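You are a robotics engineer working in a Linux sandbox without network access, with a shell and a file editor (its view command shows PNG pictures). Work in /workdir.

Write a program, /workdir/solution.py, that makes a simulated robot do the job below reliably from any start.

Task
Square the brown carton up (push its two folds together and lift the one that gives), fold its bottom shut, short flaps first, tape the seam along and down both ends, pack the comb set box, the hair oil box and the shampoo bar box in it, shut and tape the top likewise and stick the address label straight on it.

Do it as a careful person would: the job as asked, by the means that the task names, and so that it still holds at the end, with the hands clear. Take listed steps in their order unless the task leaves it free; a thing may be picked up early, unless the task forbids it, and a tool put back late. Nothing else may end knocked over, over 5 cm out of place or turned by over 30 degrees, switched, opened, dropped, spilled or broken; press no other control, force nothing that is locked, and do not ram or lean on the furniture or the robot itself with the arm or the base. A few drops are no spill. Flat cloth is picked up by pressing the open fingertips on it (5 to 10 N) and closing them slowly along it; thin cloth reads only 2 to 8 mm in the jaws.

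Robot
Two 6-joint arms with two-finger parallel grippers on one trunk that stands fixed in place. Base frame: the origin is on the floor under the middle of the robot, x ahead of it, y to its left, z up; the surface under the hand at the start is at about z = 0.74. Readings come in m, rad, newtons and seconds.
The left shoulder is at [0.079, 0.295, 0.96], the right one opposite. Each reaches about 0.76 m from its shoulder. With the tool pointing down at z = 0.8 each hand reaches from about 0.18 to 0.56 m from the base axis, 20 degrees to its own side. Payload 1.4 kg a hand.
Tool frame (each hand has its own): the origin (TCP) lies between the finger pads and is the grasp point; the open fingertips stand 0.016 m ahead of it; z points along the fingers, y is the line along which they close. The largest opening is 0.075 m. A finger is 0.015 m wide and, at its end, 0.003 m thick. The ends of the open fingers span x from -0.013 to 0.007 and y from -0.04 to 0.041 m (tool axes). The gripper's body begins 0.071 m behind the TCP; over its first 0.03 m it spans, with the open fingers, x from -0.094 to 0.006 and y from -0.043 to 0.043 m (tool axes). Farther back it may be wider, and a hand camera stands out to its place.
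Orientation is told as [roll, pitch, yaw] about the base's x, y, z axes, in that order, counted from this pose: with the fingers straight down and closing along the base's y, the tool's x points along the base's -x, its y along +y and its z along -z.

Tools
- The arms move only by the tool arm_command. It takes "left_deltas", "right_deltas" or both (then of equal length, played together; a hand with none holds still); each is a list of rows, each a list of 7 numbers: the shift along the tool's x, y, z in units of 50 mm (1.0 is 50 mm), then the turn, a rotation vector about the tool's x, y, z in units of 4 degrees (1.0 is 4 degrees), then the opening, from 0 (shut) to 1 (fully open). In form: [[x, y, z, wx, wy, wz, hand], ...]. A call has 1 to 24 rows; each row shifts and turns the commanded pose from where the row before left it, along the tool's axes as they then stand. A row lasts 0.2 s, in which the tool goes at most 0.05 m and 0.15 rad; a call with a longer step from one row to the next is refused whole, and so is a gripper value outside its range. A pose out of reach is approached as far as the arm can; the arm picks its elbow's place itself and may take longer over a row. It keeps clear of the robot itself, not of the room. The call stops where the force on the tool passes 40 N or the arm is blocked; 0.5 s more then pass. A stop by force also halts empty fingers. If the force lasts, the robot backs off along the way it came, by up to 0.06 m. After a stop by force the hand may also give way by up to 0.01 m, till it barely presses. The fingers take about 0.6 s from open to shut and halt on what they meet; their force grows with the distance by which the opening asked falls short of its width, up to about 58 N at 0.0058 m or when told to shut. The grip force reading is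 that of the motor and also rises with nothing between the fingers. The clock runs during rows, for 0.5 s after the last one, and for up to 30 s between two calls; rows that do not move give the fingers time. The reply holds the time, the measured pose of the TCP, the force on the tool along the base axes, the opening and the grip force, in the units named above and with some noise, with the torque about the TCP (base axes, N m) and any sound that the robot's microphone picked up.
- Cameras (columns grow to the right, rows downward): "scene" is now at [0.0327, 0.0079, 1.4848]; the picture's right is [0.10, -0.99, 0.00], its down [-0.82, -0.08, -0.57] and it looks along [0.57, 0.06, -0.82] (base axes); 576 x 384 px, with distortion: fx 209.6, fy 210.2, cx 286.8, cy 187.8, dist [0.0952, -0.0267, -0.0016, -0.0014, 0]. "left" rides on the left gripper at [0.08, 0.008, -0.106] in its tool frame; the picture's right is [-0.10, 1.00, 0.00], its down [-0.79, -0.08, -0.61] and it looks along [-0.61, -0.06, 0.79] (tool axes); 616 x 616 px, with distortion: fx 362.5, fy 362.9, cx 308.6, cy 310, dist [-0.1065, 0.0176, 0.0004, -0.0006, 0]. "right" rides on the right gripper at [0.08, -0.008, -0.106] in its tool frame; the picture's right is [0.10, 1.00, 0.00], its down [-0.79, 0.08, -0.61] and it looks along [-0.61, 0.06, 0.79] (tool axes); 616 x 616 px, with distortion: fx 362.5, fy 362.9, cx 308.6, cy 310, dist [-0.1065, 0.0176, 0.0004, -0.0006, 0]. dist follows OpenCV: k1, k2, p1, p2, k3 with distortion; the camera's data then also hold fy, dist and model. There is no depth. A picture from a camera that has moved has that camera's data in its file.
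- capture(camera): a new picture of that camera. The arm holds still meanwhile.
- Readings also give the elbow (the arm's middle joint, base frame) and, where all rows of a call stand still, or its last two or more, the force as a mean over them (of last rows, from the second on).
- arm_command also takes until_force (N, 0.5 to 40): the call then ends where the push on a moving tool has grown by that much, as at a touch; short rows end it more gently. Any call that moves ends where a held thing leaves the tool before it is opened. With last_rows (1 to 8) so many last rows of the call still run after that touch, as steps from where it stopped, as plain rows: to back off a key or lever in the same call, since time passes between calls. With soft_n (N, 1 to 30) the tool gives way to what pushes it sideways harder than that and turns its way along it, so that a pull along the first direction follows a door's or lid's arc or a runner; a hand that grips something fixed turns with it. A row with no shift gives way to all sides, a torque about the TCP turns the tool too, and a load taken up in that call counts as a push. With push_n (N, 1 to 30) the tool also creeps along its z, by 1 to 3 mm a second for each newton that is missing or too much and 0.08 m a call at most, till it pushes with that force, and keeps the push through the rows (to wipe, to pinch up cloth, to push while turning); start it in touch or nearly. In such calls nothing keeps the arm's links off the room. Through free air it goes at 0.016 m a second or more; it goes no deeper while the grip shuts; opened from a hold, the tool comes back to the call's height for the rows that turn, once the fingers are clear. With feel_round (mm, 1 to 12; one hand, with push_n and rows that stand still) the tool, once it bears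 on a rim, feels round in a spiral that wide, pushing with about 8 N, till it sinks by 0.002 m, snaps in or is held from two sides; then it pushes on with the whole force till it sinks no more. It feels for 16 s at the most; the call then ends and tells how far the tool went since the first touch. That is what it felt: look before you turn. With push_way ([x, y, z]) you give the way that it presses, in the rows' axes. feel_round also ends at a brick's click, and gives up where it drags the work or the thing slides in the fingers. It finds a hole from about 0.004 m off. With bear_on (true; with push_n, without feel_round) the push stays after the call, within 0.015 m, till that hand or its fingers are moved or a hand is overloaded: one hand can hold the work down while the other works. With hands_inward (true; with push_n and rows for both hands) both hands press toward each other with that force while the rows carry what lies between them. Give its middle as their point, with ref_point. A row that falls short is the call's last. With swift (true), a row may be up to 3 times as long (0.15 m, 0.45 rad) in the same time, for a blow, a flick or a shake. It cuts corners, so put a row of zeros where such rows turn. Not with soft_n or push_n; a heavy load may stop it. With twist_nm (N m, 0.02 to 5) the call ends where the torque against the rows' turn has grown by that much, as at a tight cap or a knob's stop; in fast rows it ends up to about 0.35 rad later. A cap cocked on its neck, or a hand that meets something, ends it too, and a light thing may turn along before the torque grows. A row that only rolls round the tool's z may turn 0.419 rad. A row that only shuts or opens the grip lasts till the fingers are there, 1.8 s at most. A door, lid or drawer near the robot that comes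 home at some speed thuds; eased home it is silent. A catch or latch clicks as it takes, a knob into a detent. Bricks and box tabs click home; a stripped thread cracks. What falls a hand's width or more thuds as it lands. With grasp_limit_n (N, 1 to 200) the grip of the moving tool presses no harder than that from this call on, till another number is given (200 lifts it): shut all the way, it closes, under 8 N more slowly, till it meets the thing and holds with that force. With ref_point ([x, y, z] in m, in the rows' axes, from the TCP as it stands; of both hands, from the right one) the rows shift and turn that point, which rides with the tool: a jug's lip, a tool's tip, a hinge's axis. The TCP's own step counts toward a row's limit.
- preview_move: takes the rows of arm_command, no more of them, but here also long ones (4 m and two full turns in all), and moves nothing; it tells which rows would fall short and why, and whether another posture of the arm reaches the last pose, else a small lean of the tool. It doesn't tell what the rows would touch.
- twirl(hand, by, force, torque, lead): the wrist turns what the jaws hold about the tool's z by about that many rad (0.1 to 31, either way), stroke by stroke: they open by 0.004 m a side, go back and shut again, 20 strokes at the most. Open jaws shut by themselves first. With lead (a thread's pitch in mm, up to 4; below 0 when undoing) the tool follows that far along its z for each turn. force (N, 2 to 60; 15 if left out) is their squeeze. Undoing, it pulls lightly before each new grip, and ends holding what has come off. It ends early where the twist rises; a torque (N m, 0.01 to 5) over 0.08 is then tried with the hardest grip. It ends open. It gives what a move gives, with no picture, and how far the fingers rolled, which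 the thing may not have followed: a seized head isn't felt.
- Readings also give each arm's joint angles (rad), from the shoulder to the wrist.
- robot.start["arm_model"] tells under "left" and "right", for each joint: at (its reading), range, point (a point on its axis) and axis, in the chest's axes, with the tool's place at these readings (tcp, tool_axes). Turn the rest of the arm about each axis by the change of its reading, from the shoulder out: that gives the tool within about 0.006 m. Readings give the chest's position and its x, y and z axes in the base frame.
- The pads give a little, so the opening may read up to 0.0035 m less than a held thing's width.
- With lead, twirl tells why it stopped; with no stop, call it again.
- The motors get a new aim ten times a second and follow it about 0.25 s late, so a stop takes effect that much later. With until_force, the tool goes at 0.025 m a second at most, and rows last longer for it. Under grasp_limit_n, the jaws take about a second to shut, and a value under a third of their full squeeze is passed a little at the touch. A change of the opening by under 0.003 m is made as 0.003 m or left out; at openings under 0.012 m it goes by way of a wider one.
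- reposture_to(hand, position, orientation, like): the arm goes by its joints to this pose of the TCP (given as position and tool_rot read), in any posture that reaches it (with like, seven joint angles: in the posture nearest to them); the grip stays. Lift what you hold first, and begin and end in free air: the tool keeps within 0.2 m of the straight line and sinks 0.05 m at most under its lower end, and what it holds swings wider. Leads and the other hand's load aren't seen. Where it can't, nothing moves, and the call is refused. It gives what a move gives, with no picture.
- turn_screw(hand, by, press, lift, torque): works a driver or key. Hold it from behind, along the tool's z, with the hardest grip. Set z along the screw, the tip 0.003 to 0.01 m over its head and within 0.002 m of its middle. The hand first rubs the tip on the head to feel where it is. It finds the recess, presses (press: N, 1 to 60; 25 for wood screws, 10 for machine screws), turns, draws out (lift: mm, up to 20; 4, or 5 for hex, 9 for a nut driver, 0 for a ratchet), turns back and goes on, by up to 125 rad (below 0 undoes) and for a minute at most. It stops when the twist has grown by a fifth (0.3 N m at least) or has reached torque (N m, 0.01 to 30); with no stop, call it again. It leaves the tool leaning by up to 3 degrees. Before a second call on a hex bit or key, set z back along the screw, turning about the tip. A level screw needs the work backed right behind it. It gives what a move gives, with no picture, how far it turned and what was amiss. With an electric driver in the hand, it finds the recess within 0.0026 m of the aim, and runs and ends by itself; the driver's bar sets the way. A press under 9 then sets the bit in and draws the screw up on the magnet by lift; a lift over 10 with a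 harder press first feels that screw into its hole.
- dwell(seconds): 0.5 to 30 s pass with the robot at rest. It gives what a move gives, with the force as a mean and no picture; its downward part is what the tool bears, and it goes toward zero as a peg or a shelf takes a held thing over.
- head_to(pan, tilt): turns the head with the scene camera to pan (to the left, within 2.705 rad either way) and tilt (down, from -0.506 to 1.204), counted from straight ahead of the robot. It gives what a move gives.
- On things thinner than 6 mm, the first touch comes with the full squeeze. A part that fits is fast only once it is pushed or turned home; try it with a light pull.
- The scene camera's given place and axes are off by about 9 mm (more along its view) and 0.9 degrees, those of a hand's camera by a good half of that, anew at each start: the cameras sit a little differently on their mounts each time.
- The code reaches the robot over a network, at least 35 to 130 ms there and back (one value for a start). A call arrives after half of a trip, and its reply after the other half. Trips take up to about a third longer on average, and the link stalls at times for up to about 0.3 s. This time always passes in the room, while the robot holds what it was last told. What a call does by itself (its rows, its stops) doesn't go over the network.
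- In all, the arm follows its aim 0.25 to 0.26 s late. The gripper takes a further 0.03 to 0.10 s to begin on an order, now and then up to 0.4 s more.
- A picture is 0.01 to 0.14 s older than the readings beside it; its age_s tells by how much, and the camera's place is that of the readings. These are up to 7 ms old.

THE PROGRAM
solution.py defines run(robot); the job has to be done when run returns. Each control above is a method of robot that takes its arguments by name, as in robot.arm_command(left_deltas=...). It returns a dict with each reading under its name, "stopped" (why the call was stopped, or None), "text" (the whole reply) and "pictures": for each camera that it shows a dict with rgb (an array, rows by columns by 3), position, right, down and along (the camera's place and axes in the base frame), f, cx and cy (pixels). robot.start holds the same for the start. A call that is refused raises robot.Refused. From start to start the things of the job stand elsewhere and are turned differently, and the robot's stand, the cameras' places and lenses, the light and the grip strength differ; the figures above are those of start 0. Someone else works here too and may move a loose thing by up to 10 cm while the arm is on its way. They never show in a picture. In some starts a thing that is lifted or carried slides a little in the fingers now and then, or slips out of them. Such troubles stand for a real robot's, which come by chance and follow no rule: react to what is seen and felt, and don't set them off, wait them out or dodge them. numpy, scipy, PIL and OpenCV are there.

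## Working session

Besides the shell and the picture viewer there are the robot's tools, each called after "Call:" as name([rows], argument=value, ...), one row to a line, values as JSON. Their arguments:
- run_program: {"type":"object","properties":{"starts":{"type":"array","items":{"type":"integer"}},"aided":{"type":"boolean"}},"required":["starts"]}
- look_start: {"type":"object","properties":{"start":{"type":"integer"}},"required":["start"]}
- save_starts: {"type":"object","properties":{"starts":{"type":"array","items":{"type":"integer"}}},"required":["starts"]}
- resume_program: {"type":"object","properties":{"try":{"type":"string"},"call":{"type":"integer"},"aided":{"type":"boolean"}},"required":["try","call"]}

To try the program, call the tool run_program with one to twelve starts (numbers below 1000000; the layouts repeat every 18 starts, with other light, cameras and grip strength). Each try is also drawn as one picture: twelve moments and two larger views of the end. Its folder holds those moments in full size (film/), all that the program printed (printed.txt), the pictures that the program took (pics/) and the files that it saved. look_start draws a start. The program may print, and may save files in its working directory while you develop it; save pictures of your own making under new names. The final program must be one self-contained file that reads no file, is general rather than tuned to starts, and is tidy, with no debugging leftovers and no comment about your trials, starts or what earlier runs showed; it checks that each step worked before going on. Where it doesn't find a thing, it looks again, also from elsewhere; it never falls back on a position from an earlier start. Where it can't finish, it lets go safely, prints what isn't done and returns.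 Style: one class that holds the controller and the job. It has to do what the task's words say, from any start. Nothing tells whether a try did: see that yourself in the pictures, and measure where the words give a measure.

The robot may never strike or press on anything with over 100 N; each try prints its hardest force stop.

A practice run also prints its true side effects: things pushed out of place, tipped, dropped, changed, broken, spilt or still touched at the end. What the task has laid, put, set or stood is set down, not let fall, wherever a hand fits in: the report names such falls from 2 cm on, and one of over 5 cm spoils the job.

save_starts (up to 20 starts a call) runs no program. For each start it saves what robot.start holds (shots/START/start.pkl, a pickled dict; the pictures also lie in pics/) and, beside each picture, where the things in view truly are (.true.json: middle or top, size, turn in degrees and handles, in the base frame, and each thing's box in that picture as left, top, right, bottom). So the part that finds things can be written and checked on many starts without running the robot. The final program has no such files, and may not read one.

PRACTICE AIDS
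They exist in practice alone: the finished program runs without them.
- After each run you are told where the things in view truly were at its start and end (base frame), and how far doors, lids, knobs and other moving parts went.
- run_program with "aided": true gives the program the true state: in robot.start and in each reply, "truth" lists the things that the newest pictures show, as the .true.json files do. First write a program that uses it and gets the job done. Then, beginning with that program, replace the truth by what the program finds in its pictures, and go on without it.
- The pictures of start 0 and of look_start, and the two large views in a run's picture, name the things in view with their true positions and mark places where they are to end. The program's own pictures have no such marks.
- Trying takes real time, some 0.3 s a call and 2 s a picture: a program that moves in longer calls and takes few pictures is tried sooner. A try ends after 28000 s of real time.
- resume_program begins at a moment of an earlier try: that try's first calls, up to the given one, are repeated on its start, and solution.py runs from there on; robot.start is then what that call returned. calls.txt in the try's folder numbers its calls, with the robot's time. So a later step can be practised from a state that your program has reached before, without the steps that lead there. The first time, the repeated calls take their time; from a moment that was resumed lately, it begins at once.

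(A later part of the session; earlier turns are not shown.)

```bash
cd /workdir && cat src/20_calib.py src/25_things.py
```

```text
    # ------------------------------------------------------------------ cameras

    @staticmethod
    def given_frame(picture):
        u, _, v = np.linalg.svd(np.column_stack([picture["right"], picture["down"], picture["along"]]))
        return pose(picture["position"], u @ v)

    def looks(self, *cameras):
        """Views from these cameras, once the arms have come to rest."""
        self.call("dwell", seconds=0.6)
        return [self.as_view(c, self.call("capture", camera=c)["pictures"][c]) for c in cameras]

    def as_view(self, camera, picture):
        """A picture without its distortion, with the camera's place and the arms' postures."""
        lens = np.array([[picture["f"], 0, picture["cx"]], [0, picture.get("fy", picture["f"]), picture["cy"]], [0, 0, 1]])
        rgb = np.asarray(picture["rgb"], np.uint8)
        maps = cv2.initUndistortRectifyMap(lens, np.array(picture.get("dist", np.zeros(5)), float), None, lens,
                                           rgb.shape[1::-1], cv2.CV_32FC1)
        view = {"camera": camera, "lens": lens, "given": self.given_frame(picture),
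                "rgb": cv2.remap(rgb, *maps, cv2.INTER_CUBIC),
                "valid": cv2.remap(np.ones(rgb.shape[:2], np.uint8), *maps, cv2.INTER_NEAREST),
                "arms": {h: (self.joints_for(h, self.reading(h))[0], self.width(h)) for h in HANDS}}
        if camera in HANDS:
            view["q"] = self.joints_for(camera, view["given"] @ inverse(self.mount[camera]))[0]
        view["frame"] = self.camera_frame(view, self.errors)
        return view

    def camera_frame(self, view, errors):
        camera, error = view["camera"], errors[view["camera"]]
        base = self.true_pose(camera, view["q"], error) @ self.mount[camera] if camera in HANDS else view["given"]
        return base @ pose(error[-6:-3], cv2.Rodrigues(error[-3:])[0])

    @staticmethod
    def project(view, points, frame=None):
        """Pixels of points; those behind the camera come out far beside the picture."""
        local = apply(inverse(view["frame"] if frame is None else frame), points)
        return local[..., :2] / np.maximum(local[..., 2:], 1e-3) * np.diag(view["lens"])[:2] + view["lens"][:2, 2]

    @staticmethod
    def sight_lines(view, pixels):
        """Unit directions of pixels, in the camera's axes."""
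        lines = np.column_stack([(pixels - view["lens"][:2, 2]) / np.diag(view["lens"])[:2], np.ones(len(pixels))])
        return lines / np.linalg.norm(lines, axis=1, keepdims=True)

    # ------------------------------------------------------------------ self-calibration

    @staticmethod
    def split_errors(scaled):
        return dict(zip(CAMERAS, np.split(scaled * ERROR_SPREAD, [15, 30])))

    def error_prior(self, scaled):
        """Residuals that keep the errors likely, and the hands about where they are read."""
        drift = []
        for h in HANDS:
            usual = pose((0.38, 0.17 * SIDE[h], 0.85), down())
            drift.append(self.true_pose(h, self.joints_for(h, usual)[0], self.split_errors(scaled)[h])[:3, 3] - usual[:3, 3])
        return np.r_[scaled, np.ravel(drift) / 0.005]

    def adopt_errors(self, scaled, views):
        self.errors = self.split_errors(scaled)
        for view in views:
            view["frame"] = self.camera_frame(view, self.errors)
            view.pop("clear", None)
        for h in HANDS:
            self.aim[h] = self.true_pose(h, self.joints_for(h, self.command[h])[0] - self.drag[h])

    def tracks(self, views):
        """Features seen in three or more views: for each sighting its view, its feature and its sight line."""
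        sift, equalise, lines, codes = cv2.SIFT_create(900, contrastThreshold=0.015), cv2.createCLAHE(3, (6, 6)), [], []
        for view in views:
            zoom = 2 if view["camera"] == "scene" else 1
            grey = equalise.apply(cv2.cvtColor(view["rgb"], cv2.COLOR_RGB2GRAY))
            keys, code = sift.detectAndCompute(cv2.resize(grey, None, fx=zoom, fy=zoom, interpolation=cv2.INTER_CUBIC), None)
            lines.append(self.sight_lines(view, (np.array([k.pt for k in keys]) + 0.25) / zoom - 0.5))
            codes.append(np.sqrt(code / code.sum(1, keepdims=True)))
        first, links = np.cumsum([0] + [len(c) for c in codes]), [np.zeros((0, 2), int)]
        for i, j in itertools.combinations(range(len(views)), 2):
            likeness = codes[i] @ codes[j].T
            rows, best = np.arange(len(likeness)), likeness.argmax(1)
            top = likeness[rows, best]
            mutual = top >= likeness.max(0)[best]
            likeness[rows, best] = 0
            moved = np.linalg.norm(lines[i] - lines[j][best], axis=1) > 0.012
            rows = rows[mutual & moved & (1 - top < 0.64 * (1 - likeness.max(1)))]
            if len(rows) < 12:
                continue
            a, b = lines[i][rows], lines[j][best[rows]]
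            inliers = cv2.findEssentialMat(a[:, :2] / a[:, 2:], b[:, :2] / b[:, 2:], np.eye(3), cv2.RANSAC, 0.99, 0.003, 200)[1]
            if inliers is not None and inliers.sum() >= 12:
                rows = rows[inliers[:, 0] > 0]
                links.append(np.column_stack([first[i] + rows, first[j] + best[rows]]))
        links = np.vstack(links)
        feature = connected_components(coo_matrix((np.ones(len(links)), links.T), (first[-1],) * 2), directed=False)[1]
        seen_in = np.repeat(np.arange(len(views)), np.diff(first))
        counts = np.zeros((feature.max() + 1, len(views)), int)
        np.add.at(counts, (feature, seen_in), 1)
        keep = ((counts.max(1) == 1) & (counts.sum(1) >= 3))[feature]
        return seen_in[keep], np.unique(feature[keep], return_inverse=True)[1], np.vstack(lines)[keep]

    def calibrate(self, views):
        """Find the errors of joints, arm bases and cameras that make all views agree; returns the features' places."""
        seen_in, feature, lines = self.tracks(views)
        gather = coo_matrix((np.ones(len(feature)), (feature, np.arange(len(feature))))).tocsr()

        def misses(x, weights):
            errors = self.split_errors(x)
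            frames = np.array([self.camera_frame(v, errors) for v in views])[seen_in]
            origins, along = frames[:, :3, 3], np.einsum("nij,nj->ni", frames[:, :3, :3], lines)
            across = (np.eye(3) - along[:, :, None] * along[:, None]) * weights[:, None, None] ** 2
            sums = (gather @ across.reshape(-1, 9)).reshape(-1, 3, 3) + 1e-12 * np.eye(3)
            points = np.linalg.solve(sums, (gather @ np.einsum("nij,nj->ni", across, origins))[..., None])[..., 0]
            ranges = np.linalg.norm(points[feature] - origins, axis=1)
            return (points[feature] - origins) / ranges[:, None] - along, ranges, points

        def residuals(x):
            return np.r_[(misses(x, trust / ranges)[0] * trust[:, None]).ravel() / 0.004, self.error_prior(x)]

        scaled, trust, ranges = np.zeros(len(ERROR_SPREAD)), np.ones(len(lines)), np.ones(len(lines))
        for scale in (0.06, 0.03, 0.015, 0.008, 0.005, 0.003):
            for _ in range(3):
                angles, ranges, points = misses(scaled, trust / ranges)
                trust = 1 / (1 + np.sum(angles ** 2, 1) / scale ** 2) * np.where(ranges > 0.12, 1, 1e-3)
            scaled = scaled + newton_step(residuals, scaled)
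        self.adopt_errors(scaled, views)
        return points[gather @ (trust > 0.5) >= 3]

    # ------------------------------------------------------------------ things

    # A thing's state is its position, its roll, pitch and yaw. A box's goes on with its size; the carton's with the
    # angle of its corners and those of its four upper flaps. The carton's frame lies on the table, under the middle
    # of what it rests on.

    @staticmethod
    def frame_of(state):
        return pose(state[:3], rot(Z, state[5]) @ rot(Y, state[4]) @ rot(X, state[3]))

    def place(self, name):
        return self.frame_of(self.things[name])

    def put(self, name, frame):
        """Note a thing's new place."""
        angles = Rotation.from_matrix(frame[:3, :3]).as_euler("xyz", degrees=True)
        self.things[name] = np.r_[frame[:3, 3], angles, self.things[name][6:]]

    def size(self, name):
        """A box's width, length and height, as it lies."""
        return self.things[name][6:] if name in BOXES else np.zeros(3)

    def bend(self, **angles):
        """Note new angles of the carton's corners and flaps."""
        self.things["carton"] = self.things["carton"].copy()
        for name, angle in angles.items():
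            self.things["carton"][ANGLES[name]] = angle

    def angle(self, name):
        return self.things["carton"][ANGLES[name]]

    def rim(self, frame=None):
        """The frame in the middle of the standing carton's upper rim."""
        frame = self.place("carton") if frame is None else frame
        return frame @ pose((HEIGHT + (0.0025 if self.stance == "upright" else FLAP + 0.001)) * Z)

    def carton_parts(self, corner, flaps):
        across = WIDTH * (rot(Z, corner) @ -Y)
        corners = [sx * across / 2 + sy * LENGTH / 2 * Y for sx, sy in ((-1, -1), (-1, 1), (1, 1), (1, -1), (-1, -1))]
        middle = {"lying": pose((0, across[1] / 2, BOARD + across[0] / 2), rot(Y, -90)),
                  "upside down": pose((HEIGHT / 2 + 0.0015 + FLAP) * Z), "upright": pose((HEIGHT / 2 + 0.003) * Z),
                  "on its side": pose((FLAP / 2 - 0.001, 0, 0.0865), rot(Y, -90))}[self.stance]
        parts = []
        for i, (a, b) in enumerate(zip(corners, corners[1:])):
            span, along = np.linalg.norm(b - a), unit(b - a)
            inward = np.cross(along, Z)
            wall = middle @ pose((a + b - inward * BOARD) / 2, np.column_stack([inward, along, Z]))
            hinge = HEIGHT / 2 + (0.0015, -0.0025)[i % 2]
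            parts.append((wall, (0.003, span + BOARD, 2 * hinge)))
            parts.append((wall @ pose(hinge * Z, rot(Y, flaps[i])) @ pose(FLAP / 2 * Z), (0.003, span - BOARD, FLAP)))
            if self.stance in ("lying", "upside down"):
                parts.append((wall @ pose(-(hinge + FLAP / 2) * Z), (0.003, span - BOARD, FLAP)))
        return parts + [(middle @ pose(-HEIGHT / 2 * Z), (WIDTH, LENGTH, 0.003))] * (self.stance == "on its side")

    def parts(self, name, state=None, whole=False):
        """The boxes of a thing that have its colour; with `whole`, the others too."""
        state = self.things[name] if state is None else state
        if name == "carton":
            parts = self.carton_parts(state[6], state[7:])
        elif name == "gun":
            across, thick = (.106, .054) if whole else (.0725, .001)
            parts = [(pose(HUB - thick / 2 * Z, rot(Z, a)), (across, across / 5, thick)) for a in np.arange(8) * 22.5]
            if abs(state[3]) > 90 and not whole:
                # From below, the gun's plate hides most of its hub.
                parts = [(pose((HUB[0], HUB[1] + y, 0.003)), (2 * np.sqrt(.037 ** 2 - y ** 2), .009, .001)) for y in (.014, .023, .032)]
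            parts += [(pose((.12, -.04, .027)), (.07, .05, .054))] * whole + [(pose(HANDLE), (.128, .019, .03))]
        elif name == "label":
            parts = [(pose(), LABEL)]
        else:
            parts = [(pose(), state[6:])]
        frame = self.frame_of(state)
        return [(frame @ local, size) for local, size in parts]

    def obstacles(self, *left_out):
        """The boxes of everything known that no hand holds, by name."""
        return {n: [self.fixtures[n]] if n in self.fixtures else self.parts(n, whole=True)
                for n in [*self.fixtures, *self.things] if n not in (*left_out, *self.held.values())}

    def surroundings(self, *left_out):
        return solids(sum(self.obstacles(*left_out).values(), []))

    # ------------------------------------------------------------------ seeing

    @staticmethod
    def chroma(rgb):
        light = np.log(np.maximum(rgb.astype(np.float32), 0) + 4)
        return light[..., ::2] - light[..., 1:2]

    def balance(self, views):
        """Find each camera's cast, from where greys, the table and the carton lie among its colours."""
        casts = np.stack(np.meshgrid(np.arange(-12, 25), np.arange(-36, -3), indexing="ij"), -1).reshape(-1, 2)
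        for camera in CAMERAS:
            rgb = np.vstack([cv2.blur(v["rgb"], (3, 3))[::3, ::3].reshape(-1, 3) for v in views if v["camera"] == camera])
            counts = np.histogram2d(*self.chroma(rgb[rgb[:, 1] > 45]).T, 200, [(-1.005, 0.995)] * 2)[0]
            density = np.log(cv2.GaussianBlur(counts, (0, 0), 1.5) + 1)
            spots = [casts + 100 + np.round(np.array(COLOURS[c][0]) * 100).astype(int) for c in ("grey", "table", "brown")]
            self.table_colour[camera] = casts[np.argmax(sum(density[tuple(s.T)] for s in spots))] / 100

    def share(self, view, rgb, colours):
        """How much nearer (0 to 1) pixel values are to these colours than to any other."""
        if colours == ("white",):
            if "white" not in view:
                sample = view["rgb"][::4, ::4]
                table = sample[self.share(view, sample, ("table",)) > 0.7, 1]
                view["white"] = 0.75 * np.percentile(table, 70) if len(table) > 50 else 90
            return np.minimum(self.share(view, rgb, ("grey",)), np.clip(0.5 + 1.5 * (rgb[..., 1] / view["white"] - 1), 0, 1))
        chroma = self.chroma(rgb) - self.table_colour[view["camera"]].astype(np.float32)
        if colours == ("brown",):
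            # The carton's dark inside, lit by its own walls, is more strongly coloured.
            chroma *= np.clip(rgb[..., 1:2] / np.float32(42), 0.6, 1)
        nearest = [np.inf, np.inf]
        for colour, samples in COLOURS.items():
            for u, v in samples:
                distance = np.hypot(chroma[..., 0] - u, chroma[..., 1] - v)
                nearest[colour in colours] = np.minimum(nearest[colour in colours], distance)
        return nearest[0] / (nearest[0] + nearest[1])

    def clear_of_robot(self, view):
        """Mask of the pixels that the robot does not hide."""
        if "clear" not in view:
            rim = np.vstack([np.linspace(a, b, 20) for a, b in itertools.combinations(CORNERS[1::2], 2)])
            groups = [rim * TRUNK[1] + TRUNK[0]]
            for h, (q, width) in view["arms"].items():
                centres, radii = self.balls(h, self.true_pose(h, q), width, loaded=False)
                shells = centres[:, None] + (radii[:, None, None] + 0.002) * np.vstack([CORNERS * 1.3, np.eye(3), -np.eye(3)])
                members = [range(8), range(8, 16), range(16, 20), [18, 20, 21], [19, 22, 23, 24, 25],
                           range(25, 31), range(30, 34)]
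                if view["camera"] == h:
                    del members[3]
                groups += [shells[list(m)].reshape(-1, 3) for m in members]
            view["clear"] = view["valid"].copy()
            for points in groups:
                ahead = points[apply(inverse(view["frame"]), points)[:, 2] > 0.02]
                if len(ahead) > 2:
                    cv2.fillConvexPoly(view["clear"], cv2.convexHull(self.project(view, ahead).astype(np.int32)), 0)
        return view["clear"]

    def sample(self, view, pixels):
        """Values at a grid of pixels, and which of them show something besides the robot."""
        pixels = np.clip(pixels, -9, 2000).astype(np.float32)
        rgb = cv2.remap(view["rgb"].astype(np.float32), pixels, None, cv2.INTER_LINEAR)
        return rgb, cv2.remap(self.clear_of_robot(view), pixels, None, cv2.INTER_NEAREST) > 0

    @staticmethod
    def grid(xs, ys, height):
        return np.stack(np.meshgrid(np.arange(*xs, CELL), np.arange(*ys, CELL), height, indexing="ij"), -1)[:, :, 0]

    def patches(self, view, rgb, colours):
        """Where a picture shows these colours; print on white counts as white."""
        mask = np.uint8(self.share(view, rgb, colours) > 0.5)
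        return cv2.morphologyEx(mask, cv2.MORPH_CLOSE, np.ones((5, 5))) if colours == ("white",) else mask

    def top_view(self, views, colours, height):
        """A map of one height: from +1 where all views show these colours to -1 where none does."""
        grid = self.grid(*MAP, height)
        hits, seen = np.zeros((2,) + grid.shape[:2], np.float32)
        for view in views:
            rgb, clear = self.sample(view, self.project(view, grid))
            hits += clear * self.patches(view, rgb, colours)
            seen += clear
        return (2 * hits - seen) / (seen + 0.2)

    def best_match(self, evidence, template, turns):
        """Score, x, y and yaw at which a square template fits a map best."""
        best, middle = (-np.inf,), (len(template) - 1) / 2
        for yaw in turns:
            turn = cv2.getRotationMatrix2D((middle, middle), float(yaw), 1)
            score = cv2.filter2D(evidence, -1, cv2.warpAffine(template.astype(np.float32), turn, template.shape),
                                 borderType=cv2.BORDER_CONSTANT)
            i, j = np.unravel_index(score.argmax(), score.shape)
            best = max(best, (score[i, j] / np.abs(template).sum(), MAP[0][0] + i * CELL, MAP[1][0] + j * CELL, yaw))
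        return best

    def search(self, name, views, turns):
        """Move a thing's state to where its footprint best covers its colour, at any of these yaws."""
        state = self.things[name] * np.r_[0, 0, 1, 1, 1, 0, np.ones(len(self.things[name]) - 6)]
        frames, sizes = solids(self.parts(name, state))
        top = np.max(frames[:, 2, 3] + np.sum(np.abs(frames[:, 2, :3]) * sizes, 1) / 2)
        reach = (np.max(np.linalg.norm(frames[:, :2, 3], axis=1) + np.linalg.norm(sizes, axis=1) / 2) // CELL + 5) * CELL
        cells = self.grid((-reach, reach + CELL / 2), (-reach, reach + CELL / 2), 2.0)
        lines = unit((0.002, 0.002, -1)) * np.ones((cells[..., 0].size, 1))
        inside = binary_fill_holes(np.isfinite(first_hit(cells.reshape(-1, 3), lines, frames, sizes + 0.002)).reshape(cells.shape[:2]))
        template = 1.7 * inside - 0.7 * binary_dilation(inside, iterations=4)
        evidence = self.top_view(views, self.colours[name], top - 0.002)
        taken = distances(self.grid(*MAP, TABLE + 0.02).reshape(-1, 3), *self.surroundings(name, *self.fixtures)).min(1, initial=1) < 0.004
        evidence[taken.reshape(evidence.shape)] = -0.3
        state[[0, 1, 5]] = self.best_match(evidence, template, turns)[1:]
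        self.things[name] = state

    def outline(self, view, name, radius, colours):
        """Seek a thing's outline within so many pixels of where it is expected.

        Returns how many points of it are in sight and, for those found, their part, place, normal and pixel.
        """
        frames, sizes = solids(self.parts(name))
        part, local, along = edge_points(sizes, 0.014 if name == "carton" else 0.008)
        origin, axes = view["frame"][:3, 3], view["frame"][:3, :3]
        points = placed(frames[part], local)
        pixels = self.project(view, points)
        tangent = self.project(view, placed(frames[part], local + 0.004 * along)) - pixels
        normals = tangent[:, ::-1] * (1, -1) / (np.linalg.norm(tangent, axis=1, keepdims=True) + 1e-9)
        covered = [np.isfinite(first_hit(origin, self.sight_lines(view, pixels + s * normals) @ axes.T, frames, sizes)) for s in (-0.3, 0.3)]
        normals[covered[1]] *= -1
        keep = np.flatnonzero((covered[0] != covered[1]) & (np.linalg.norm(tangent, axis=1) > 0.4)
                              & np.all((pixels > 0) & (pixels < view["rgb"].shape[1::-1]), axis=1))
        hidden = first_hit(origin, self.sight_lines(view, pixels[keep]) @ axes.T, *self.surroundings(name))
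        keep = keep[hidden > np.linalg.norm(points[keep] - origin, axis=1) - 0.012]
        if len(keep) == 0:
            return 0, keep, local[keep], normals[keep], pixels[keep]
        offsets = np.arange(-radius - 4, radius + 4.1, 0.5)
        rgb, clear = self.sample(view, pixels[keep, None] + offsets[:, None] * normals[keep, None])
        total = np.cumsum(np.clip(2 * self.share(view, cv2.blur(rgb, (2, 1)), colours) - 0.5, 0, 1), axis=1)
        drop = (2 * total[:, 8:-8] - total[:, :-16] - total[:, 16:]) / 8
        best = np.argmax(drop - 0.25 * (offsets[8:-8] / radius) ** 2, axis=1)
        rows = np.arange(len(keep))
        slope = np.sum((rgb[:, 2:] - rgb[:, :-2]) ** 2, axis=2)
        near = best[:, None] + 7 + np.arange(-3, 4)
        weights = slope[rows[:, None], near] ** 2 + 1e-9
        offset = np.sum(offsets[near + 1] * weights, axis=1) / weights.sum(1)
        in_sight = clear[:, 2 * radius:2 * radius + 17].all(1)
        found = clear[rows[:, None], best[:, None] + np.arange(17)].all(1) & (drop[rows, best] > 0.4)
        keep = keep[found]
        return in_sight.sum(), part[keep], local[keep], normals[keep], pixels[keep] + offset[found, None] * normals[keep]

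    def fit(self, spreads, views, radii=(12, 8, 4, 3), cameras=False):
        """Fit things to their outlines; `spreads` tells for each how far each number of its state may be off.

        With `cameras`, the robot's errors are fitted too. Returns for each thing the part of its outline that was
        found where it now belongs, and how many points that are.
        """
        prior = {n: self.things[n] for n in spreads}
        free = {n: np.flatnonzero(spreads[n]) for n in spreads}
        cuts = np.cumsum([len(f) for f in free.values()])
        x = np.r_[np.zeros(cuts[-1]), np.concatenate([self.errors[c] for c in CAMERAS]) / ERROR_SPREAD if cameras else []]

        def states(x):
            changed = {n: prior[n].copy() for n in spreads}
            for n, change in zip(spreads, np.split(x, cuts)):
                changed[n][free[n]] += change * np.array(spreads[n])[free[n]]
            return changed

        def misses(x):
            frames = {n: solids(self.parts(n, state))[0] for n, state in states(x).items()}
            errors = self.split_errors(x[cuts[-1]:]) if cameras else None
            eyes = [self.camera_frame(v, errors) if cameras else v["frame"] for v in views]
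            return np.concatenate([np.sum((self.project(views[i], placed(frames[n][part], local), eyes[i]) - pixels) * normals, 1)
                                   for i, n, _, part, local, normals, pixels in sights])

        def residuals(x):
            return np.r_[misses(x) * trust / 2, x[:cuts[-1]], self.error_prior(x[cuts[-1]:]) if cameras else []]

        for radius in radii:
            sights = [(i, n, *self.outline(v, n, radius, self.colours[n])) for i, v in enumerate(views) for n in spreads]
            for scale in (radius / 2, radius / 5):
                trust = 1 / np.sqrt(1 + (misses(x) / scale) ** 2) ** 1.5
                x = x + newton_step(residuals, x)
            self.things.update(states(x))
            if cameras:
                self.adopt_errors(x[cuts[-1]:], views)
        agree = np.abs(misses(x)) < 2
        owner = np.repeat([s[1] for s in sights], [len(s[3]) for s in sights])
        return {n: (agree[owner == n].sum() / (1 + sum(s[2] for s in sights if s[1] == n)), agree[owner == n].sum()) for n in spreads}
```

```bash
cd /workdir && cat src/30_survey.py src/35_look.py src/38_plan.py
```

```text
    # ------------------------------------------------------------------ the room

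    def survey(self):
        """Look at the table from all sides, calibrate the robot on those views and find everything."""
        views = []
        for angles in (REST,) + SURVEY + (REST,):
            self.move(**{h: [(f, FULL_OPENING) for f in self.by_joints(h, self.motor_angles(h, self.aim[h]), np.radians(angles))]
                         for h in HANDS}, speed=1.25)
            views += self.looks(*(CAMERAS if angles in (REST, SURVEY[1], SURVEY[4], SURVEY[8]) else HANDS))
        self.balance(views)
        self.calibrate(views)
        self.things["carton"] = np.r_[0, 0, TABLE, 0, 0, 0, 2, np.zeros(4)]
        self.search("carton", views, range(-88, 90, 4))
        for name, height in [("gun", 0), ("label", 0.075)] + [(n, size[2] / 2) for n, size in BOXES.items()]:
            self.things[name] = np.r_[0, 0, TABLE + height, 0, 0, 0, BOXES.get(name, ())]
            self.search(name, views, self.things["carton"][5] + np.arange(-90, 270 if name == "gun" else 90, 5))
            self.rough_fit(name, views[::3])
        spreads = {n: np.pad(ON_TABLE, (0, len(state) - 6)) for n, state in self.things.items()}
        self.fit(spreads, views, (8, 4))
        self.note_feeder()
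        seen = self.fit(spreads, views, (6, 4, 3), cameras=True)
        self.note_feeder()
        self.map_room(views)
        self.last_seen = {name: (self.stance, state) for name, state in self.things.items()}
        for name, (agreement, _) in seen.items():
            if agreement < 0.55:
                self.observe(name)
        self.note_feeder()

    def note_feeder(self):
        self.fixtures["feeder"] = self.place("label") @ pose(FEEDER[0]), FEEDER[1]

    def map_room(self, views):
        """Find the table's corner by the side wall, and the things that have to be left alone."""
        cells, heading = self.grid(*MAP, TABLE), self.things["carton"][5]
        frames, sizes = self.surroundings()
        taken = distances(cells.reshape(-1, 3), frames, sizes + (0, 0, 0.15)).min(1).reshape(cells.shape[:2]) < 0.015
        table = np.where(taken, 1, self.top_view(views, ("table",), TABLE)).astype(np.float32)
        table[(cells[..., 0] < 0.17) & (np.abs(cells[..., 1]) < 0.44)] = -0.5
        near, bins, best = np.linalg.norm(cells[..., :2], axis=2) < 0.8, np.arange(-1, 1, CELL), (-np.inf,)
        for yaw in np.arange(-25, 26) + np.round(heading):
            local = cells[near] @ rot(Z, yaw)
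            sums = np.histogram2d(-local[:, 0], local[:, 1], bins, weights=table[near] - 0.1)[0].cumsum(0).cumsum(1)
            i, j = np.unravel_index(sums.argmax(), sums.shape)
            best = max(best, (sums[i, j], yaw, -bins[i + 1], bins[j + 1]))
        self.table_corner = on_table(0, 0, best[1]) @ pose((*best[2:], 0))
        self.fixtures["table"] = self.table_corner @ pose((1, -1, -0.1)), (2.02, 2, 0.2)
        self.fixtures["wall"] = self.table_corner @ pose((0, 0.1, 0)), (4, 0.2, 2)

        width, length, lean = LEAFLET
        x, y, _ = np.moveaxis(self.grid(*[(-0.26, 0.261)] * 2, 0), 2, 0)
        sheet = (x > 0) & (x < 0.07) & (np.abs(y) < width / 2)
        template = 2.0 * sheet - ((x > -0.04) & (x < 0.07) & (np.abs(y) < width / 2 + 0.03))
        taken |= np.any(apply(inverse(self.table_corner), cells)[..., :2] * (1, -1) < (0.15, 0), axis=2)
        evidence = np.where(taken, 0, self.top_view(views, ("white",), TABLE) - table + 0.5).astype(np.float32) / 2
        score, *foot = self.best_match(evidence, template, best[1] + np.arange(-30, 31, 2))
        if score > 0.2:
            self.fixtures["leaflet"] = on_table(*foot) @ pose(rotation=rot(Y, lean)) @ pose((0.04, 0, length / 2)), (0.09, width + 0.02, length)

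        cloth = (self.top_view(views, ("yellow",), TABLE + 0.015) > 0).astype(np.uint8)
        for contour in cv2.findContours(cloth, cv2.RETR_EXTERNAL, cv2.CHAIN_APPROX_NONE)[0]:
            if cv2.contourArea(contour) * CELL ** 2 > 0.004:
                centre, size, yaw = cv2.minAreaRect(cells[contour[:, 0, 1], contour[:, 0, 0], :2].astype(np.float32))
                self.fixtures[f"cloth {len(self.fixtures)}"] = on_table(*centre, yaw), (*size, 0.07)

    # ------------------------------------------------------------------ keeping track of things

    def within_reach(self, hand, frame):
        """A pose near this one that keeps well off the joints' limits."""
        q = np.clip(self.motor_angles(hand, frame), JOINT_LOW + (0.12, 0.12, 0.5, 0.12, 0.12, 0.12), JOINT_HIGH - 0.12)
        return self.true_pose(hand, q)

    def lookout(self, hand, target, wrist):
        """A pose with the wrist at a place, from which a hand's camera sees a point."""
        rotation = tool_axes(target - wrist + 0.07 * Z, -Z - 0.5 * X) @ rot(Y, 18)
        return self.within_reach(hand, pose(wrist + rotation @ (0.044, 0, 0.1663), rotation))

    def withdraw(self, target, post=0):
        """Take the free hands away to where they look at a point."""
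        for h in sorted(HANDS, key=lambda h: -self.aim[h][2, 3]):
            if not self.held[h]:
                self.travel(h, self.lookout(h, target, np.array(LOOKOUTS[post]) * (1, SIDE[h], 1)), FULL_OPENING)
            if not self.rehearsing:
                self.regain_command(h)

    def centre(self, name):
        return solids(self.parts(name))[0][:, :3, 3].mean(0)

    def spreads(self, name):
        """How far each number of a thing's state may be off."""
        if name in self.held.values():
            return np.array([0.006] * 3 + [4.0] * 3)
        if name != "carton":
            return np.pad(ON_TABLE, (0, len(self.things[name]) - 6))
        return np.r_[ON_TABLE, 8 if self.stance == "lying" else 2, 0, [12 * (self.stance in STANDING)] * 3]

    def rough_fit(self, name, views):
        """Shift, turn and bend a thing till it best covers its colour in the views."""
        evidence = [(2.0 * self.patches(v, v["rgb"][::2, ::2], self.colours[name]) - 1) * self.clear_of_robot(v)[::2, ::2] for v in views]
        start, spreads = self.things[name], self.spreads(name)
        free = np.flatnonzero(spreads)
        flap = free >= ANGLES["near"]

        def state(x):
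            return start + spreads * (x @ np.eye(len(start))[free])

        def cost(x, _):
            frames, sizes = solids(self.parts(name, state(x)))
            corners = np.array([apply(f, CORNERS * s) for f, s in zip(frames, sizes)])
            covered = 0
            for view, colour in zip(views, evidence):
                mask = np.zeros(colour.shape, np.uint8)
                for pixels in self.project(view, corners):
                    cv2.fillConvexPoly(mask, cv2.convexHull(np.clip(pixels * 8, -8e4, 8e4).astype(np.int32)), 1, shift=4)
                covered += colour[mask > 0].sum()
            return np.abs(x) @ np.where(flap, 10, 3) - covered

        low, high = (np.where(flap, (limit - start[free]) / spreads[free], span) for limit, span in ((-30, -5), (110, 5)))
        self.things[name] = state(minimise(cost, np.zeros(len(free)), low, high, finest=0.015)[0])

    def near_flap(self, views):
        """The near flap stands before the carton's own brown, so its angle is told by the contrast along its edges."""
        angles, parts, score = np.arange(max(-20, self.angle("near") - 56), 81, 2), self.parts("carton"), 0
        span = parts.pop(1)[1][1]
        others = solids(parts + sum(self.obstacles("carton").values(), []))
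        edge = [(0, y * span, FLAP) for y in np.linspace(-0.45, 0.45, 14)] + [(0, y * span, z) for y in (-0.5, 0.5) for z in (0.045, 0.06, 0.075)]
        points, beside = (np.vstack([apply(self.hinge("near", a), edge + step * np.repeat([Y, Z], (14, 6), 0)) for a in angles])
                          for step in (0, 0.004))
        for view in views:
            origin, pixels, radius = view["frame"][:3, 3], self.project(view, points), 2 if view["camera"] == "scene" else 4
            normals = (self.project(view, beside) - pixels)[:, ::-1] * (1, -1)
            normals /= np.linalg.norm(normals, axis=1, keepdims=True) + 1e-9
            rgb, clear = self.sample(view, pixels[:, None] + np.arange(-radius, radius + 1)[:, None] * normals[:, None])
            ranges, light = np.linalg.norm(points - origin, axis=1), np.log(rgb.sum(2) + 30)
            in_sight = clear.all(1) & (first_hit(origin, (points - origin) / ranges[:, None], *others) > ranges - 0.01)
            contrast = np.minimum(5 * np.abs(light[:, 2:] - light[:, :-2]).max(1), 1)
            score += (in_sight * (contrast - 0.4)).reshape(len(angles), -1).sum(1)
        score = score - 3 * np.minimum(np.abs(angles - self.angle("near")) / 15, 1)
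        return angles[score.argmax()] if score.max() > 6 else self.angle("near")

    def locate(self, name, views):
        """Correct a thing's state from views; returns the part of its outline that was found."""
        self.rough_fit(name, views)
        if name == "carton" and self.stance in STANDING:
            self.fit({name: self.spreads(name)}, views, (6, 4))
            self.bend(near=self.near_flap(views))
        agreement, count = self.fit({name: self.spreads(name)}, views, (6, 4, 3))[name]
        if name == "carton":
            self.bend(far=min(self.angle("far"), 90))
        return agreement * min(1, count / 25)

    def tipped(self, name):
        """The states of a thing that lies on another of its sides."""
        x, y, z, roll, _, yaw, *size = self.things[name]
        if name == "gun":
            return [np.array([x, y, 2 * TABLE + GUN_HEIGHT - z, 180 - abs(roll), 0, yaw])]
        sizes = [s for s in itertools.permutations(size) if s[0] < s[1] and s[2] < 0.1 and s != tuple(size)] if name in BOXES else []
        return [np.r_[x, y, TABLE + s[2] / 2, 0, 0, yaw, s] for s in sizes]

    def observe(self, name):
        """Look at a thing and correct its state. Where it is not as expected, it may be as last seen, elsewhere or tipped."""
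        guesses = [(self.stance, self.things[name])]
        stance, state = self.last_seen[name]
        if not np.array_equal(state, self.things[name]):
            guesses.append((stance if name == "carton" else self.stance, state))
        target, views, half = self.centre(name), [], 180 if name == "gun" else 90
        tries = [*itertools.product(((), range(-32, 33, 4), range(36, 2 * half - 35, 4)), guesses),
                 *[(range(-half, half, 4), (self.stance, state)) for state in self.tipped(name)]]
        for post in range(len(LOOKOUTS)):
            self.withdraw(target, post)
            if name in self.held.values():
                return
            views += self.looks(*CAMERAS)
            found = []
            for turns, (self.stance, self.things[name]) in tries:
                if turns:
                    self.search(name, views, self.things[name][5] + turns)
                found.append((self.locate(name, views) - 0.03 * bool(turns), self.stance, self.things[name]))
                if found[-1][0] > 0.65:
                    break
            agreement, self.stance, self.things[name] = max(found, key=lambda f: f[0])
            if agreement > 0.55 - 0.05 * post:
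                self.last_seen[name] = self.stance, self.things[name]
                return
            target = self.centre(name)
            self.stance, self.things[name] = guesses[0]
        raise Failed(f"the {name} is not to be found")

    def glance(self, name):
        """With the hands about to touch a thing, make sure that it still stands where it was seen."""
        if self.rehearsing:
            return
        views, before = self.looks(*CAMERAS), self.things[name]
        in_sight = sum(self.outline(v, name, 4, self.colours[name])[0] for v in views)
        agreement = self.locate(name, views)
        change = np.abs(self.things[name] - before)
        if in_sight > 25 and (agreement < 0.2 or np.hypot(*change[:2]) > 0.012 or change[5] > 8):
            raise Failed(f"the {name} has been moved")
        if name == "carton" or agreement < 0.45:
            self.things[name] = before

    # ------------------------------------------------------------------ rehearsal

    def strain(self, what, margin, comfort):
        """Count a margin that is less than comfortable: 1 where nothing is left of it."""
        self.strains[what] = max(self.strains.get(what, 0), max(0, 1 - margin / comfort) ** 2)
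        if sum(self.strains.values()) > self.tolerated:
            raise Failed("the step is too strained")

    def judge(self, rows):
        """Go through rows in thought, minding the joints' limits and the gaps around the arms."""
        for h, listed in rows.items():
            self.strain((h, "reach"), self.reach(h, [frame for _, _, frame in listed]), 0.1)
        passed = {h: [] for h in rows}
        for row in zip(*rows.values()):
            for h, (self.opening[h], self.push[h], self.aim[h]) in zip(rows, row):
                if self.push[h].any():
                    q = self.pushing(h, self.motor_angles(h, self.aim[h]))
                    self.strain((h, "reach"), min(np.min(q - JOINT_LOW), np.min(JOINT_HIGH - q)) + 0.05, 0.1)
            arms = {h: self.balls(h, self.aim[h], self.opening[h]) for h in HANDS}
            self.strain("arms", self.gap_between(*arms.values()) - self.leeway + 0.005, 0.015)
            for h in rows:
                self.strain((h, "body"), self.body_gap(h, self.aim[h], arms[h]), 0.012)
                passed[h].append(np.column_stack(arms[h]))
        for name, boxes in self.obstacles().items():
            for h in rows:
                balls = np.array(passed[h])
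                if name in self.touched:
                    balls = balls[:, -12:]
                elif name == "table":
                    balls = balls[:, np.r_[2:8, 10:22, -12:0]]
                balls = balls.reshape(-1, 4)
                gap = np.min(distances(balls[:, :3], *solids(boxes)) - balls[:, 3:])
                self.strain((h, name), max(gap, gap / 8) if name.startswith("cloth") else gap, 0.008)

    def sweep(self, name, *places):
        """Note that a thing passes through these places; in a rehearsal, mind what it would meet there."""
        if not self.rehearsing:
            return
        frames, sizes = solids(self.parts(name, whole=True))
        part, local, _ = edge_points(sizes, 0.03)
        local = apply(inverse(self.place(name)), placed(frames[part], local))
        points = np.vstack([apply(place, local) for place in places])
        for other, boxes in {**self.obstacles(name, "table"), "trunk": [(pose(TRUNK[0]), TRUNK[1])]}.items():
            gap = distances(points, *solids(boxes)).min()
            self.strain((name, other), min(gap, 6 * gap), 0.015)

    def stand(self, name, place):
        """Note that a thing comes to stand at a place; in a rehearsal, mind that it has room there."""
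        self.put(name, place)
        self.sweep(name, place)
        if self.rehearsing:
            self.strain((name, "table"), apply(inverse(self.table_corner), place[:3, 3])[0] - 0.06 * (name not in BOXES) - 0.01, 0.03)

    def rehearse(self, step, values, tolerated=np.inf):
        """How much a step would strain; the rehearsal is given up past what is tolerated."""
        before = {n: getattr(self, n) for n in CHANGING}
        self.__dict__.update({n: copy.copy(value) for n, value in before.items()})
        self.rehearsing, self.strains, self.tolerated = True, {}, tolerated
        try:
            with contextlib.suppress(Failed):
                step(**values)
        finally:
            self.__dict__.update(before, rehearsing=False)
        return sum(self.strains.values())

    def plan(self, step, **settings):
        """The least strain of a step and the values for it; each setting is given as (preferred, lowest, highest)."""
        preferred, low, high = np.array(list(settings.values()), float).reshape(-1, 3).T

        def cost(x, best):
            fee = np.sum(((x - preferred) / (high - low)) ** 2)
            return fee + (self.rehearse(step, dict(zip(settings, x)), best - fee) if fee < best else 0)

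        values = dict(zip(settings, minimise(cost, preferred, low, high, enough=0.05)[0])) if settings else {}
        return self.rehearse(step, values), values

    def do(self, step, **settings):
        """Do a step with the values that strain least."""
        strain, values = self.plan(step, **settings)
        self.check(strain < MOST_STRAIN, "there is no room for it")
        step(**values)

    def choose(self, steps, **settings):
        """The strain, the step and the values of the first of these steps that is easy, or else of the easiest."""
        planned = []
        for step in steps:
            strain, values = self.plan(step, **settings)
            planned.append((strain, step, values))
            if strain < 1:
                break
        return min(planned, key=lambda p: p[0])

    @staticmethod
    def around(x, y, yaw, span=1.0):
        """Settings for a place on the table."""
        return {name: (value, value - span * reach, value + span * reach)
                for name, value, reach in (("x", x, 0.15), ("y", y, 0.15), ("yaw", yaw, 45))}

    def station(self, step, start, **settings):
        """The least strain of a step and the carton's best place for it, sought from a place (x, y, yaw)."""
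        def there(x, y, yaw, **values):
            self.sweep("carton", *[blend(self.place("carton"), on_table(x, y, yaw), t) for t in (0.5, 0.75)])
            self.stand("carton", on_table(x, y, yaw))
            step(**values)

        def slid(x, y, yaw, **values):
            slide(x, y, yaw, **{name: values.pop("slide " + name) for name in ways})
            self.withdraw(self.centre("carton"))
            step(**values)

        slide, ways = self.sliding()
        strain, values = self.plan(there, **self.around(*start), **settings)
        if self.plan(functools.partial(slide, values["x"], values["y"], values["yaw"]), **ways)[0] > 1.5:
            strain, values = self.plan(slid, **self.around(*start), **settings, **{"slide " + n: way for n, way in ways.items()})
        return strain, (values["x"], values["y"], values["yaw"])

    def make_room(self, step, start, **settings):
        """Slide the carton to a better place if it stands badly for a step."""
        strain = self.plan(step, **settings)[0]
        least, place = self.station(step, start, **settings) if strain > 1 else (strain, None)
        for _ in range(3):
            if strain < max(1, least + 0.7) or np.all(np.abs(self.things["carton"][[0, 1, 5]] - place) < (0.006, 0.008, 3)):
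                return
            self.do(self.sliding()[0], **self.around(*place, 0.04), **self.sliding()[1])
            self.observe("carton")
            strain = self.plan(step, **settings)[0]

    def work(self, step, start, **settings):
        self.make_room(step, start, **settings)
        self.do(step, **settings)
```

```bash
cd /workdir && cat src/40_square.py src/45_flaps.py
```

```text
    # ------------------------------------------------------------------ moving the carton

    def sliding(self):
        """The step that slides the carton as it now is, and that step's settings."""
        if self.stance == "lying":
            return self.slide_flat, {"along": (0, -0.09, 0.09), "tilt": (14, 10, 30), "lean": (10, -20, 35)}
        return self.slide_standing, {"left": (0, -40, 60), "right": (45, -40, 60)}

    def slide_flat(self, x, y, yaw, along, tilt, lean):
        """Push the flat carton's two folds together and, so held, slide it to another place."""
        start, goal = self.place("carton"), on_table(x, y, yaw)
        places = [blend(start, goal, t) for t in (0.25, 0.5, 0.75, 1)]

        def fold(side, frame, gap=0.0, height=0.0025, force=0.0):
            point = (along, side * (LENGTH / 2 + 0.003 + gap) - WIDTH * (side < 0), height)
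            return touch(frame, point, rot(X, -side * tilt) @ down(0, lean), -side * force * Y, finger=side)

        self.touched = ("carton",)
        self.sweep("carton", *places)
        for h in HANDS:
            self.travel(h, fold(SIDE[h], start, 0.008, 0.07)[0], FULL_OPENING)
        self.glance("carton")
        self.both(lambda s: fold(s, start, 0.008, 0.02))
        self.settle(*HANDS)
        self.both(lambda s: [fold(s, start, 0.007), fold(s, start), fold(s, start, force=5)], 0.3)
        self.stand("carton", goal)
        self.both(lambda s: [fold(s, place, 0, 0.014, 6) for place in [start] + places] + [fold(s, goal, 0, 0.006, 6)], 0.4)
        self.both(lambda s: [fold(s, goal, 0, 0.006), fold(s, goal, 0.007, 0.007), fold(s, goal, 0.008, 0.06)], 0.6)

    @staticmethod
    def end_wall(side, frame, x, z, gap, force, lean, lift=0.0):
        """Waypoint with closed fingertips at one of the carton's end walls."""
        rotation = rot(Y, -lean) @ (rot(X, -45) @ down(-12) if side > 0 else rot(X, 34) @ down(-26))
        return touch(frame, (x, side * (LENGTH / 2 + 0.0035 + gap), z), rotation, (0, -side * force, lift))

    def clamp(self, wall):
        """Close in on the carton from both ends; wall(side, gap, force) gives the waypoints."""
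        self.touched = ("carton",)
        for h in HANDS:
            self.travel(h, wall(SIDE[h], 0.035, 0)[0], 0.0)
        self.glance("carton")
        self.both(lambda s: wall(s, 0.015, 0))
        self.settle(*HANDS)
        self.both(lambda s: wall(s, 0.002, 0), 0.3)
        self.both(lambda s: wall(s, 0.002, CLAMP), 0.5)
        self.check(abs((self.miss("left") - self.miss("right")) @ self.place("carton")[:3, 1]) < 0.012, "the carton is not between the hands")

    def slide_standing(self, x, y, yaw, left, right):
        """Hold the carton between two fingertips and slide it to another place."""
        start, height = self.place("carton"), self.rim()[2, 3] - TABLE - 0.03
        goal = on_table(x, y, yaw + np.clip(yaw - yaw_of(start), -2.5, 2.5) * (self.stance == "upright"))
        places = [blend(start, goal, t) for t in (0.25, 0.5, 0.75, 1)]

        def wall(side, gap, force, frame=start, up=0.0):
            return self.end_wall(side, frame, 0, height + up, gap, force, left if side > 0 else right)

        self.sweep("carton", *places)
        self.clamp(wall)
        self.stand("carton", goal)
        self.both(lambda s: [wall(s, 0.002, CLAMP, place, 0.003) for place in places]
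                  + [wall(s, 0.002, CLAMP, goal), wall(s, 0.002, 0, goal)], 0.5)
        self.both(lambda s: wall(s, 0.035, 0, goal))

    # ------------------------------------------------------------------ squaring up

    def pin_lip(self, lip):
        """Press on the strip by which the lower layer stands out. Its height is felt against the table's."""
        def press(x):
            self.move(left=lip(x, 0.005, 8), speed=0.25)
            return apply(self.tool("left"), TIP)[2] - TABLE

        table = press(-0.144)
        for x, rise in ((-0.131, 0.0075), (-0.128, 0.009), (-0.125, 0.006), (-0.122, 0.0105)):
            height = 0.01 if self.rehearsing else table + rise
            self.move(left=[shifted(self.aim["left"], 0.008 * Z), (lip(x - 0.013, height)[0], 0 * Z)], speed=0.5)
            self.settle("left", tolerance=0.0008)
            self.move(left=lip(x, height), speed=0.25)
            if 0.0012 < press(x) - table < 0.0052 or self.rehearsing:
                return
        raise Failed("the lower layer is not under the finger")

    def open_up(self, to, along, tilt, lean, pitch, swing):
        """Pin the lower layer, push the right fold towards the left one and lift it.

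        Then, with the fingers astride that fold, hold the walls well past square, so that they spring back to square.
        """
        carton, start = self.place("carton"), self.angle("corner")

        def lip(x, z, force=0.0):
            return touch(carton, (x, -0.02, z), tool_axes(rot(Y, pitch) @ rot(Z, -swing) @ X, Y), -force * Z)

        def fold(angle, gap=0.0, up=0.0):
            point = (along, -LENGTH / 2 - gap, up) + rot(X, -angle) @ (-0.157 * Y)
            return touch(carton, point, rot(X, tilt) @ down(0, lean), finger=-1)

        def astride(angle, force=0.0, gap=0.0, up=0.0):
            over = 0.072 - 0.013 * np.tan(np.radians(angle - 90)) - gap
            point = (along, over - LENGTH / 2, 0.007 + up) + rot(X, -angle) @ (-WIDTH * Y)
            return touch(carton, point, rot(X, 10) @ down(0, min(lean, 25)), -force * Z, finger=1)

        self.touched = ("carton",)
        if start < 75:
            start *= start > 10
            self.travel("left", lip(-0.147, 0.04)[0], 0.0)
            self.travel("right", fold(start, 0.023, 0.07)[0], FULL_OPENING)
            self.glance("carton")
            self.move(lip(-0.144, 0.012), fold(start, 0.023, 0.02))
            self.settle(*HANDS)
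            self.pin_lip(lip)
            self.move(right=[fold(start, 0.022, 0.004), fold(start, 0.007, 0.004)], speed=0.25)
            self.move(right=[fold(a) for a in (5, 12, 25, 45, 60, 75, 90, 100) if a > start], speed=0.4)
            self.bend(corner=100)
            self.move(right=[astride(100), astride(100, 4)], speed=0.4)
            self.move(left=[lip(-0.14, 0.018), lip(-0.15, 0.04)])
        else:
            self.travel("right", astride(start, 0, 0.012, 0.05)[0], FULL_OPENING)
            self.glance("carton")
            self.move(right=[astride(start, 0, 0.012, 0.003), astride(start), astride(start, 4)], speed=0.4)
        self.move(right=[astride(a, f) for a, f in zip(np.linspace(self.angle("corner"), to, 5)[1:], (4, 3, 2, 1))], speed=0.4)
        self.bend(corner=to)
        self.sweep("carton", carton)
        self.wait(15)
        self.bend(corner=SPRING * to)
        self.move(right=[astride(a, 0, 0, 0.002) for a in np.linspace(to, 100, 4)] + [astride(85, 0, 0, 0.01), astride(85, 0, 0.01, 0.05)], speed=0.4)

    # ------------------------------------------------------------------ turning the carton

    def stand_up(self, x, y, yaw, swing):
        """Take the lying carton by its uppermost bottom flap and stand it on its top flaps."""
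        start, goal = self.place("carton") @ pose(0.135 * X), on_table(x, y, yaw) @ pose(-0.0865 * X)
        stages = [(start, 16, 0), (blend(start, goal, 0.2), 25, 0.02), (goal, 50, 0.02), (goal, 70, 0.015)]

        def flap(foot, turn, slope, back=0.0, up=0.0):
            hinge = foot @ pose(rot(Y, turn) @ (-0.185, 0, 0.1715) + up * Z, rot(Y, slope))
            return hinge @ pose(-(0.062 + back) * X, rot(Y, -90) @ down(90) @ rot(Y, -swing))

        self.touched = ("carton",)
        self.sweep("carton", *[foot @ pose(up * Z, rot(Y, turn)) @ pose(-0.135 * X) for foot, turn, up in stages])
        self.travel("right", flap(start, 0, 16, 0.05), FULL_OPENING)
        self.glance("carton")
        self.settle("right")
        self.move(right=flap(start, 0, 16), speed=0.5)
        self.settle("right")
        self.grip("right", 0.0, 30)
        self.stance = "upside down"
        self.stand("carton", on_table(x, y, yaw))
        self.move(right=[flap(foot, turn, turn, up=up) for foot, turn, up in stages], speed=0.6)
        self.move(right=[(flap(goal, 70, 70), -2 * Z), flap(goal, 80, 72), flap(goal, 90, 74), 0 * Z], speed=0.4)
        self.grip("right", 0.05)
        self.move(right=[flap(goal, 90, 68, 0.015), flap(goal, 90, 55, 0.02, 0.05), flap(goal, 90, 50, 0.02, 0.08)])

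    def roll_over(self, x, y, yaw):
        """Hold the carton between two fingertips, near its closed end, and roll it away by a quarter turn.

        The stages give its turn from upside down, where the edge that it rests on is and how hard the hands bear down.
        """
        length, goal, first = HEIGHT + FLAP + 0.001, on_table(x, y, yaw), self.stance == "upside down"
        halfway = pose((0.01 - length / 2) * X)
        stages = [(0, .0865, 0), (10, .05, 0), (20, .01, 0), (32, -.03, 0), (42, -.03, 1), (52, -.03, 1), (62, -.03, 1),
                  (72, -.03, 0), (81, -.03, 0), (90, -.03, 0), (90.1, .01, 0)] if first else \
                 [(90.1, .01, 0), (91, .01, 3), (100, .01, 3), (110, .01, 3), (120, .01, 2.5), (130, .01, 2), (140, 0, 0),
                  (150, -.02, 0), (165, -.05, 0), (180, -.0865, 0)]
        rolled = [pose(pivot * X, rot(Y, turn)) @ pose((-0.0865, 0, -length * (turn > 90))) for turn, pivot, _ in stages]
        start = self.place("carton") @ (np.eye(4) if first else inverse(halfway))

        def wall(side, gap, force, frame=start, stage=0, up=0.0):
            (turn, _, press), (out, _, height) = stages[stage], apply(rolled[stage], (-0.066, 0, 0.164))
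            return self.end_wall(side, frame, out, height + up, gap, force, (side < 0) * np.interp(turn, (90, 180), (50, 15)), -press)

        turning, own = [blend(start, goal, t) for t in (0.25, 0.5, 0.75, 1)], inverse(start @ rolled[0]) @ self.place("carton")
        self.sweep("carton", *[frame @ rolled[0] @ own for frame in turning], *[goal @ frame @ own for frame in rolled[1::2]])
        self.clamp(wall)
        self.stance = "on its side" if first else "upright"
        self.bend(corner=90, near=0, left=0, far=0, right=0)
        self.stand("carton", goal @ halfway if first else goal)
        self.both(lambda s: [wall(s, 0.002, CLAMP, place, 0, 0.004 * first) for place in turning], 0.5)
        self.both(lambda s: [wall(s, 0.002, CLAMP, goal, i) for i in range(1, len(stages))] + [wall(s, 0.002, 0, goal, -1)], 0.5)
        self.both(lambda s: wall(s, 0.03, 0, goal, -1, 0.01))

    # ------------------------------------------------------------------ folding the flaps

    def hinge(self, name, angle):
        """Frame on a flap's crease: z runs along the flap as it stands at an angle, x towards its inner side."""
        frame, size = self.parts("carton")[(ANGLES[name] - ANGLES["near"]) * (2 if self.stance == "upright" else 3)]
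        return frame @ pose(size[2] / 2 * Z, rot(Y, angle))

    def on_flap(self, name, angle, rotation, force, along, radius, off):
        """Waypoint with closed fingertips on the outside of a flap; the rotation is in the carton's axes."""
        hinge = self.hinge(name, angle)
        return tip_at(apply(hinge, (-off, along, radius)), self.place("carton")[:3, :3] @ rotation), force * hinge[:3, 0]

    def bend_flap(self, name, to, along, tilt):
        """Pinch a flap and bend it in, bearing down so that the carton stays put. A new crease is stiff."""
        hand, side, start = "right" if name in HANDS else "left", 1 if name in ("near", "right") else -1, self.angle(name)

        def pinch(angle, back=0.0):
            return self.hinge(name, angle) @ pose((0, side * along, 0.063), rot(X, -side * tilt) @ down(-90 * side)) @ pose(-back * Z)

        self.touched = ("carton",)
        self.travel(hand, pinch(start, 0.05), 0.05)
        self.glance("carton")
        self.settle(hand)
        self.move(**{hand: pinch(start)}, speed=0.6)
        self.settle(hand)
        self.move(**{hand: 0.015})
        self.grip(hand, 0.0, 30)
        self.check(0.001 < self.width(hand) < 0.007, f"the {name} flap is not between the fingers")
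        angles = np.linspace(start, to, 7)
        self.follow(hand, [[-5 * Z]] + [[pinch(a) for a in angles[i:i + 2]] for i in (1, 3, 5)], 0.025, f"the {name} flap jams", 0.6)
        self.wait(5 if to > 60 else 1)
        self.bend(**{name: 0.56 * to})
        self.move(**{hand: [pinch(0.75 * to), (pinch(0.57 * to), 0 * Z)]})
        self.grip(hand, 0.03)
        self.move(**{hand: pinch(0.57 * to, 0.06)})

    def shut_near(self, tilt):
        """Push both short flaps deep into the carton, so that they spring back to level, and bend the near flap in.

        Where packed things stop the right short flap, the right hand holds it down till the near flap lies on it.
        """
        packed = self.stance == "upright"
        deepest = {1: 149, -1: 118 if packed else 149}

        def flap(side, angle, force=0.0, x=0.0, radius=0.065, off=0.005):
            rotation = rot(Y, -np.interp(angle, (0, 90), (22, 12))) @ down(-90 * side, np.interp(angle, (90, 156), (35, 16)))
            return self.on_flap(HANDS[side < 0], angle, rotation, force, side * x, radius, off)

        def leave(side):
            return [flap(side, a) for a in (135, 120, 105, 90, 70, 50)] + [flap(side, 10, 0, 0, 0.1, 0.03)]

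        self.touched = ("carton",)
        for h in HANDS:
            self.travel(h, flap(SIDE[h], 10, 0, 0, 0.1, 0.03)[0], 0.0)
        self.glance("carton")
        self.both(lambda s: flap(s, 10, off=0.01))
        self.settle(*HANDS)
        self.both(lambda s: [flap(s, min(a, deepest[s]), min(a / 30, 4)) for a in np.linspace(30, 149, 10)], 0.6)
        self.wait(8)
        self.bend(left=93, right=93)
        self.move(leave(1), [flap(-1, 105, 2), flap(-1, 98, 2, 0.03)] if packed else leave(-1))
        self.bend_flap("near", 80, 0.106, tilt)
        if packed:
            self.move(right=[(shifted(self.aim["right"], 0.01 * Z), 0 * Z), shifted(self.aim["right"], (0, -0.02, 0.1))], speed=0.6)

    def shut_far(self, tilt, lean):
        """Bend the far flap in while the right hand presses the near one flat, out of the other hand's way."""
        start = self.angle("near")

        def press(angle, force=0.0, off=0.0):
            return self.on_flap("near", angle, rot(Y, -lean) @ down(90, lean), force, -0.07, 0.055, 0.003 + off)

        self.touched = ("carton",)
        self.travel("right", shifted(press(start, off=0.015)[0], 0.04 * Z), 0.0)
        self.glance("carton")
        self.move(right=press(start, off=0.012))
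        self.move(right=[press(a, f) for a, f in zip(np.linspace(start, 90, 5), (0, 2, 4, 5, 6))], speed=0.5)
        self.bend(near=90)
        self.bend_flap("far", 80, 0.106, tilt)
        self.bend(near=50)
        self.move(right=[press(90), press(70), press(48), press(48, off=0.02), shifted(press(48, off=0.02)[0], 0.04 * Z)], speed=0.6)
```

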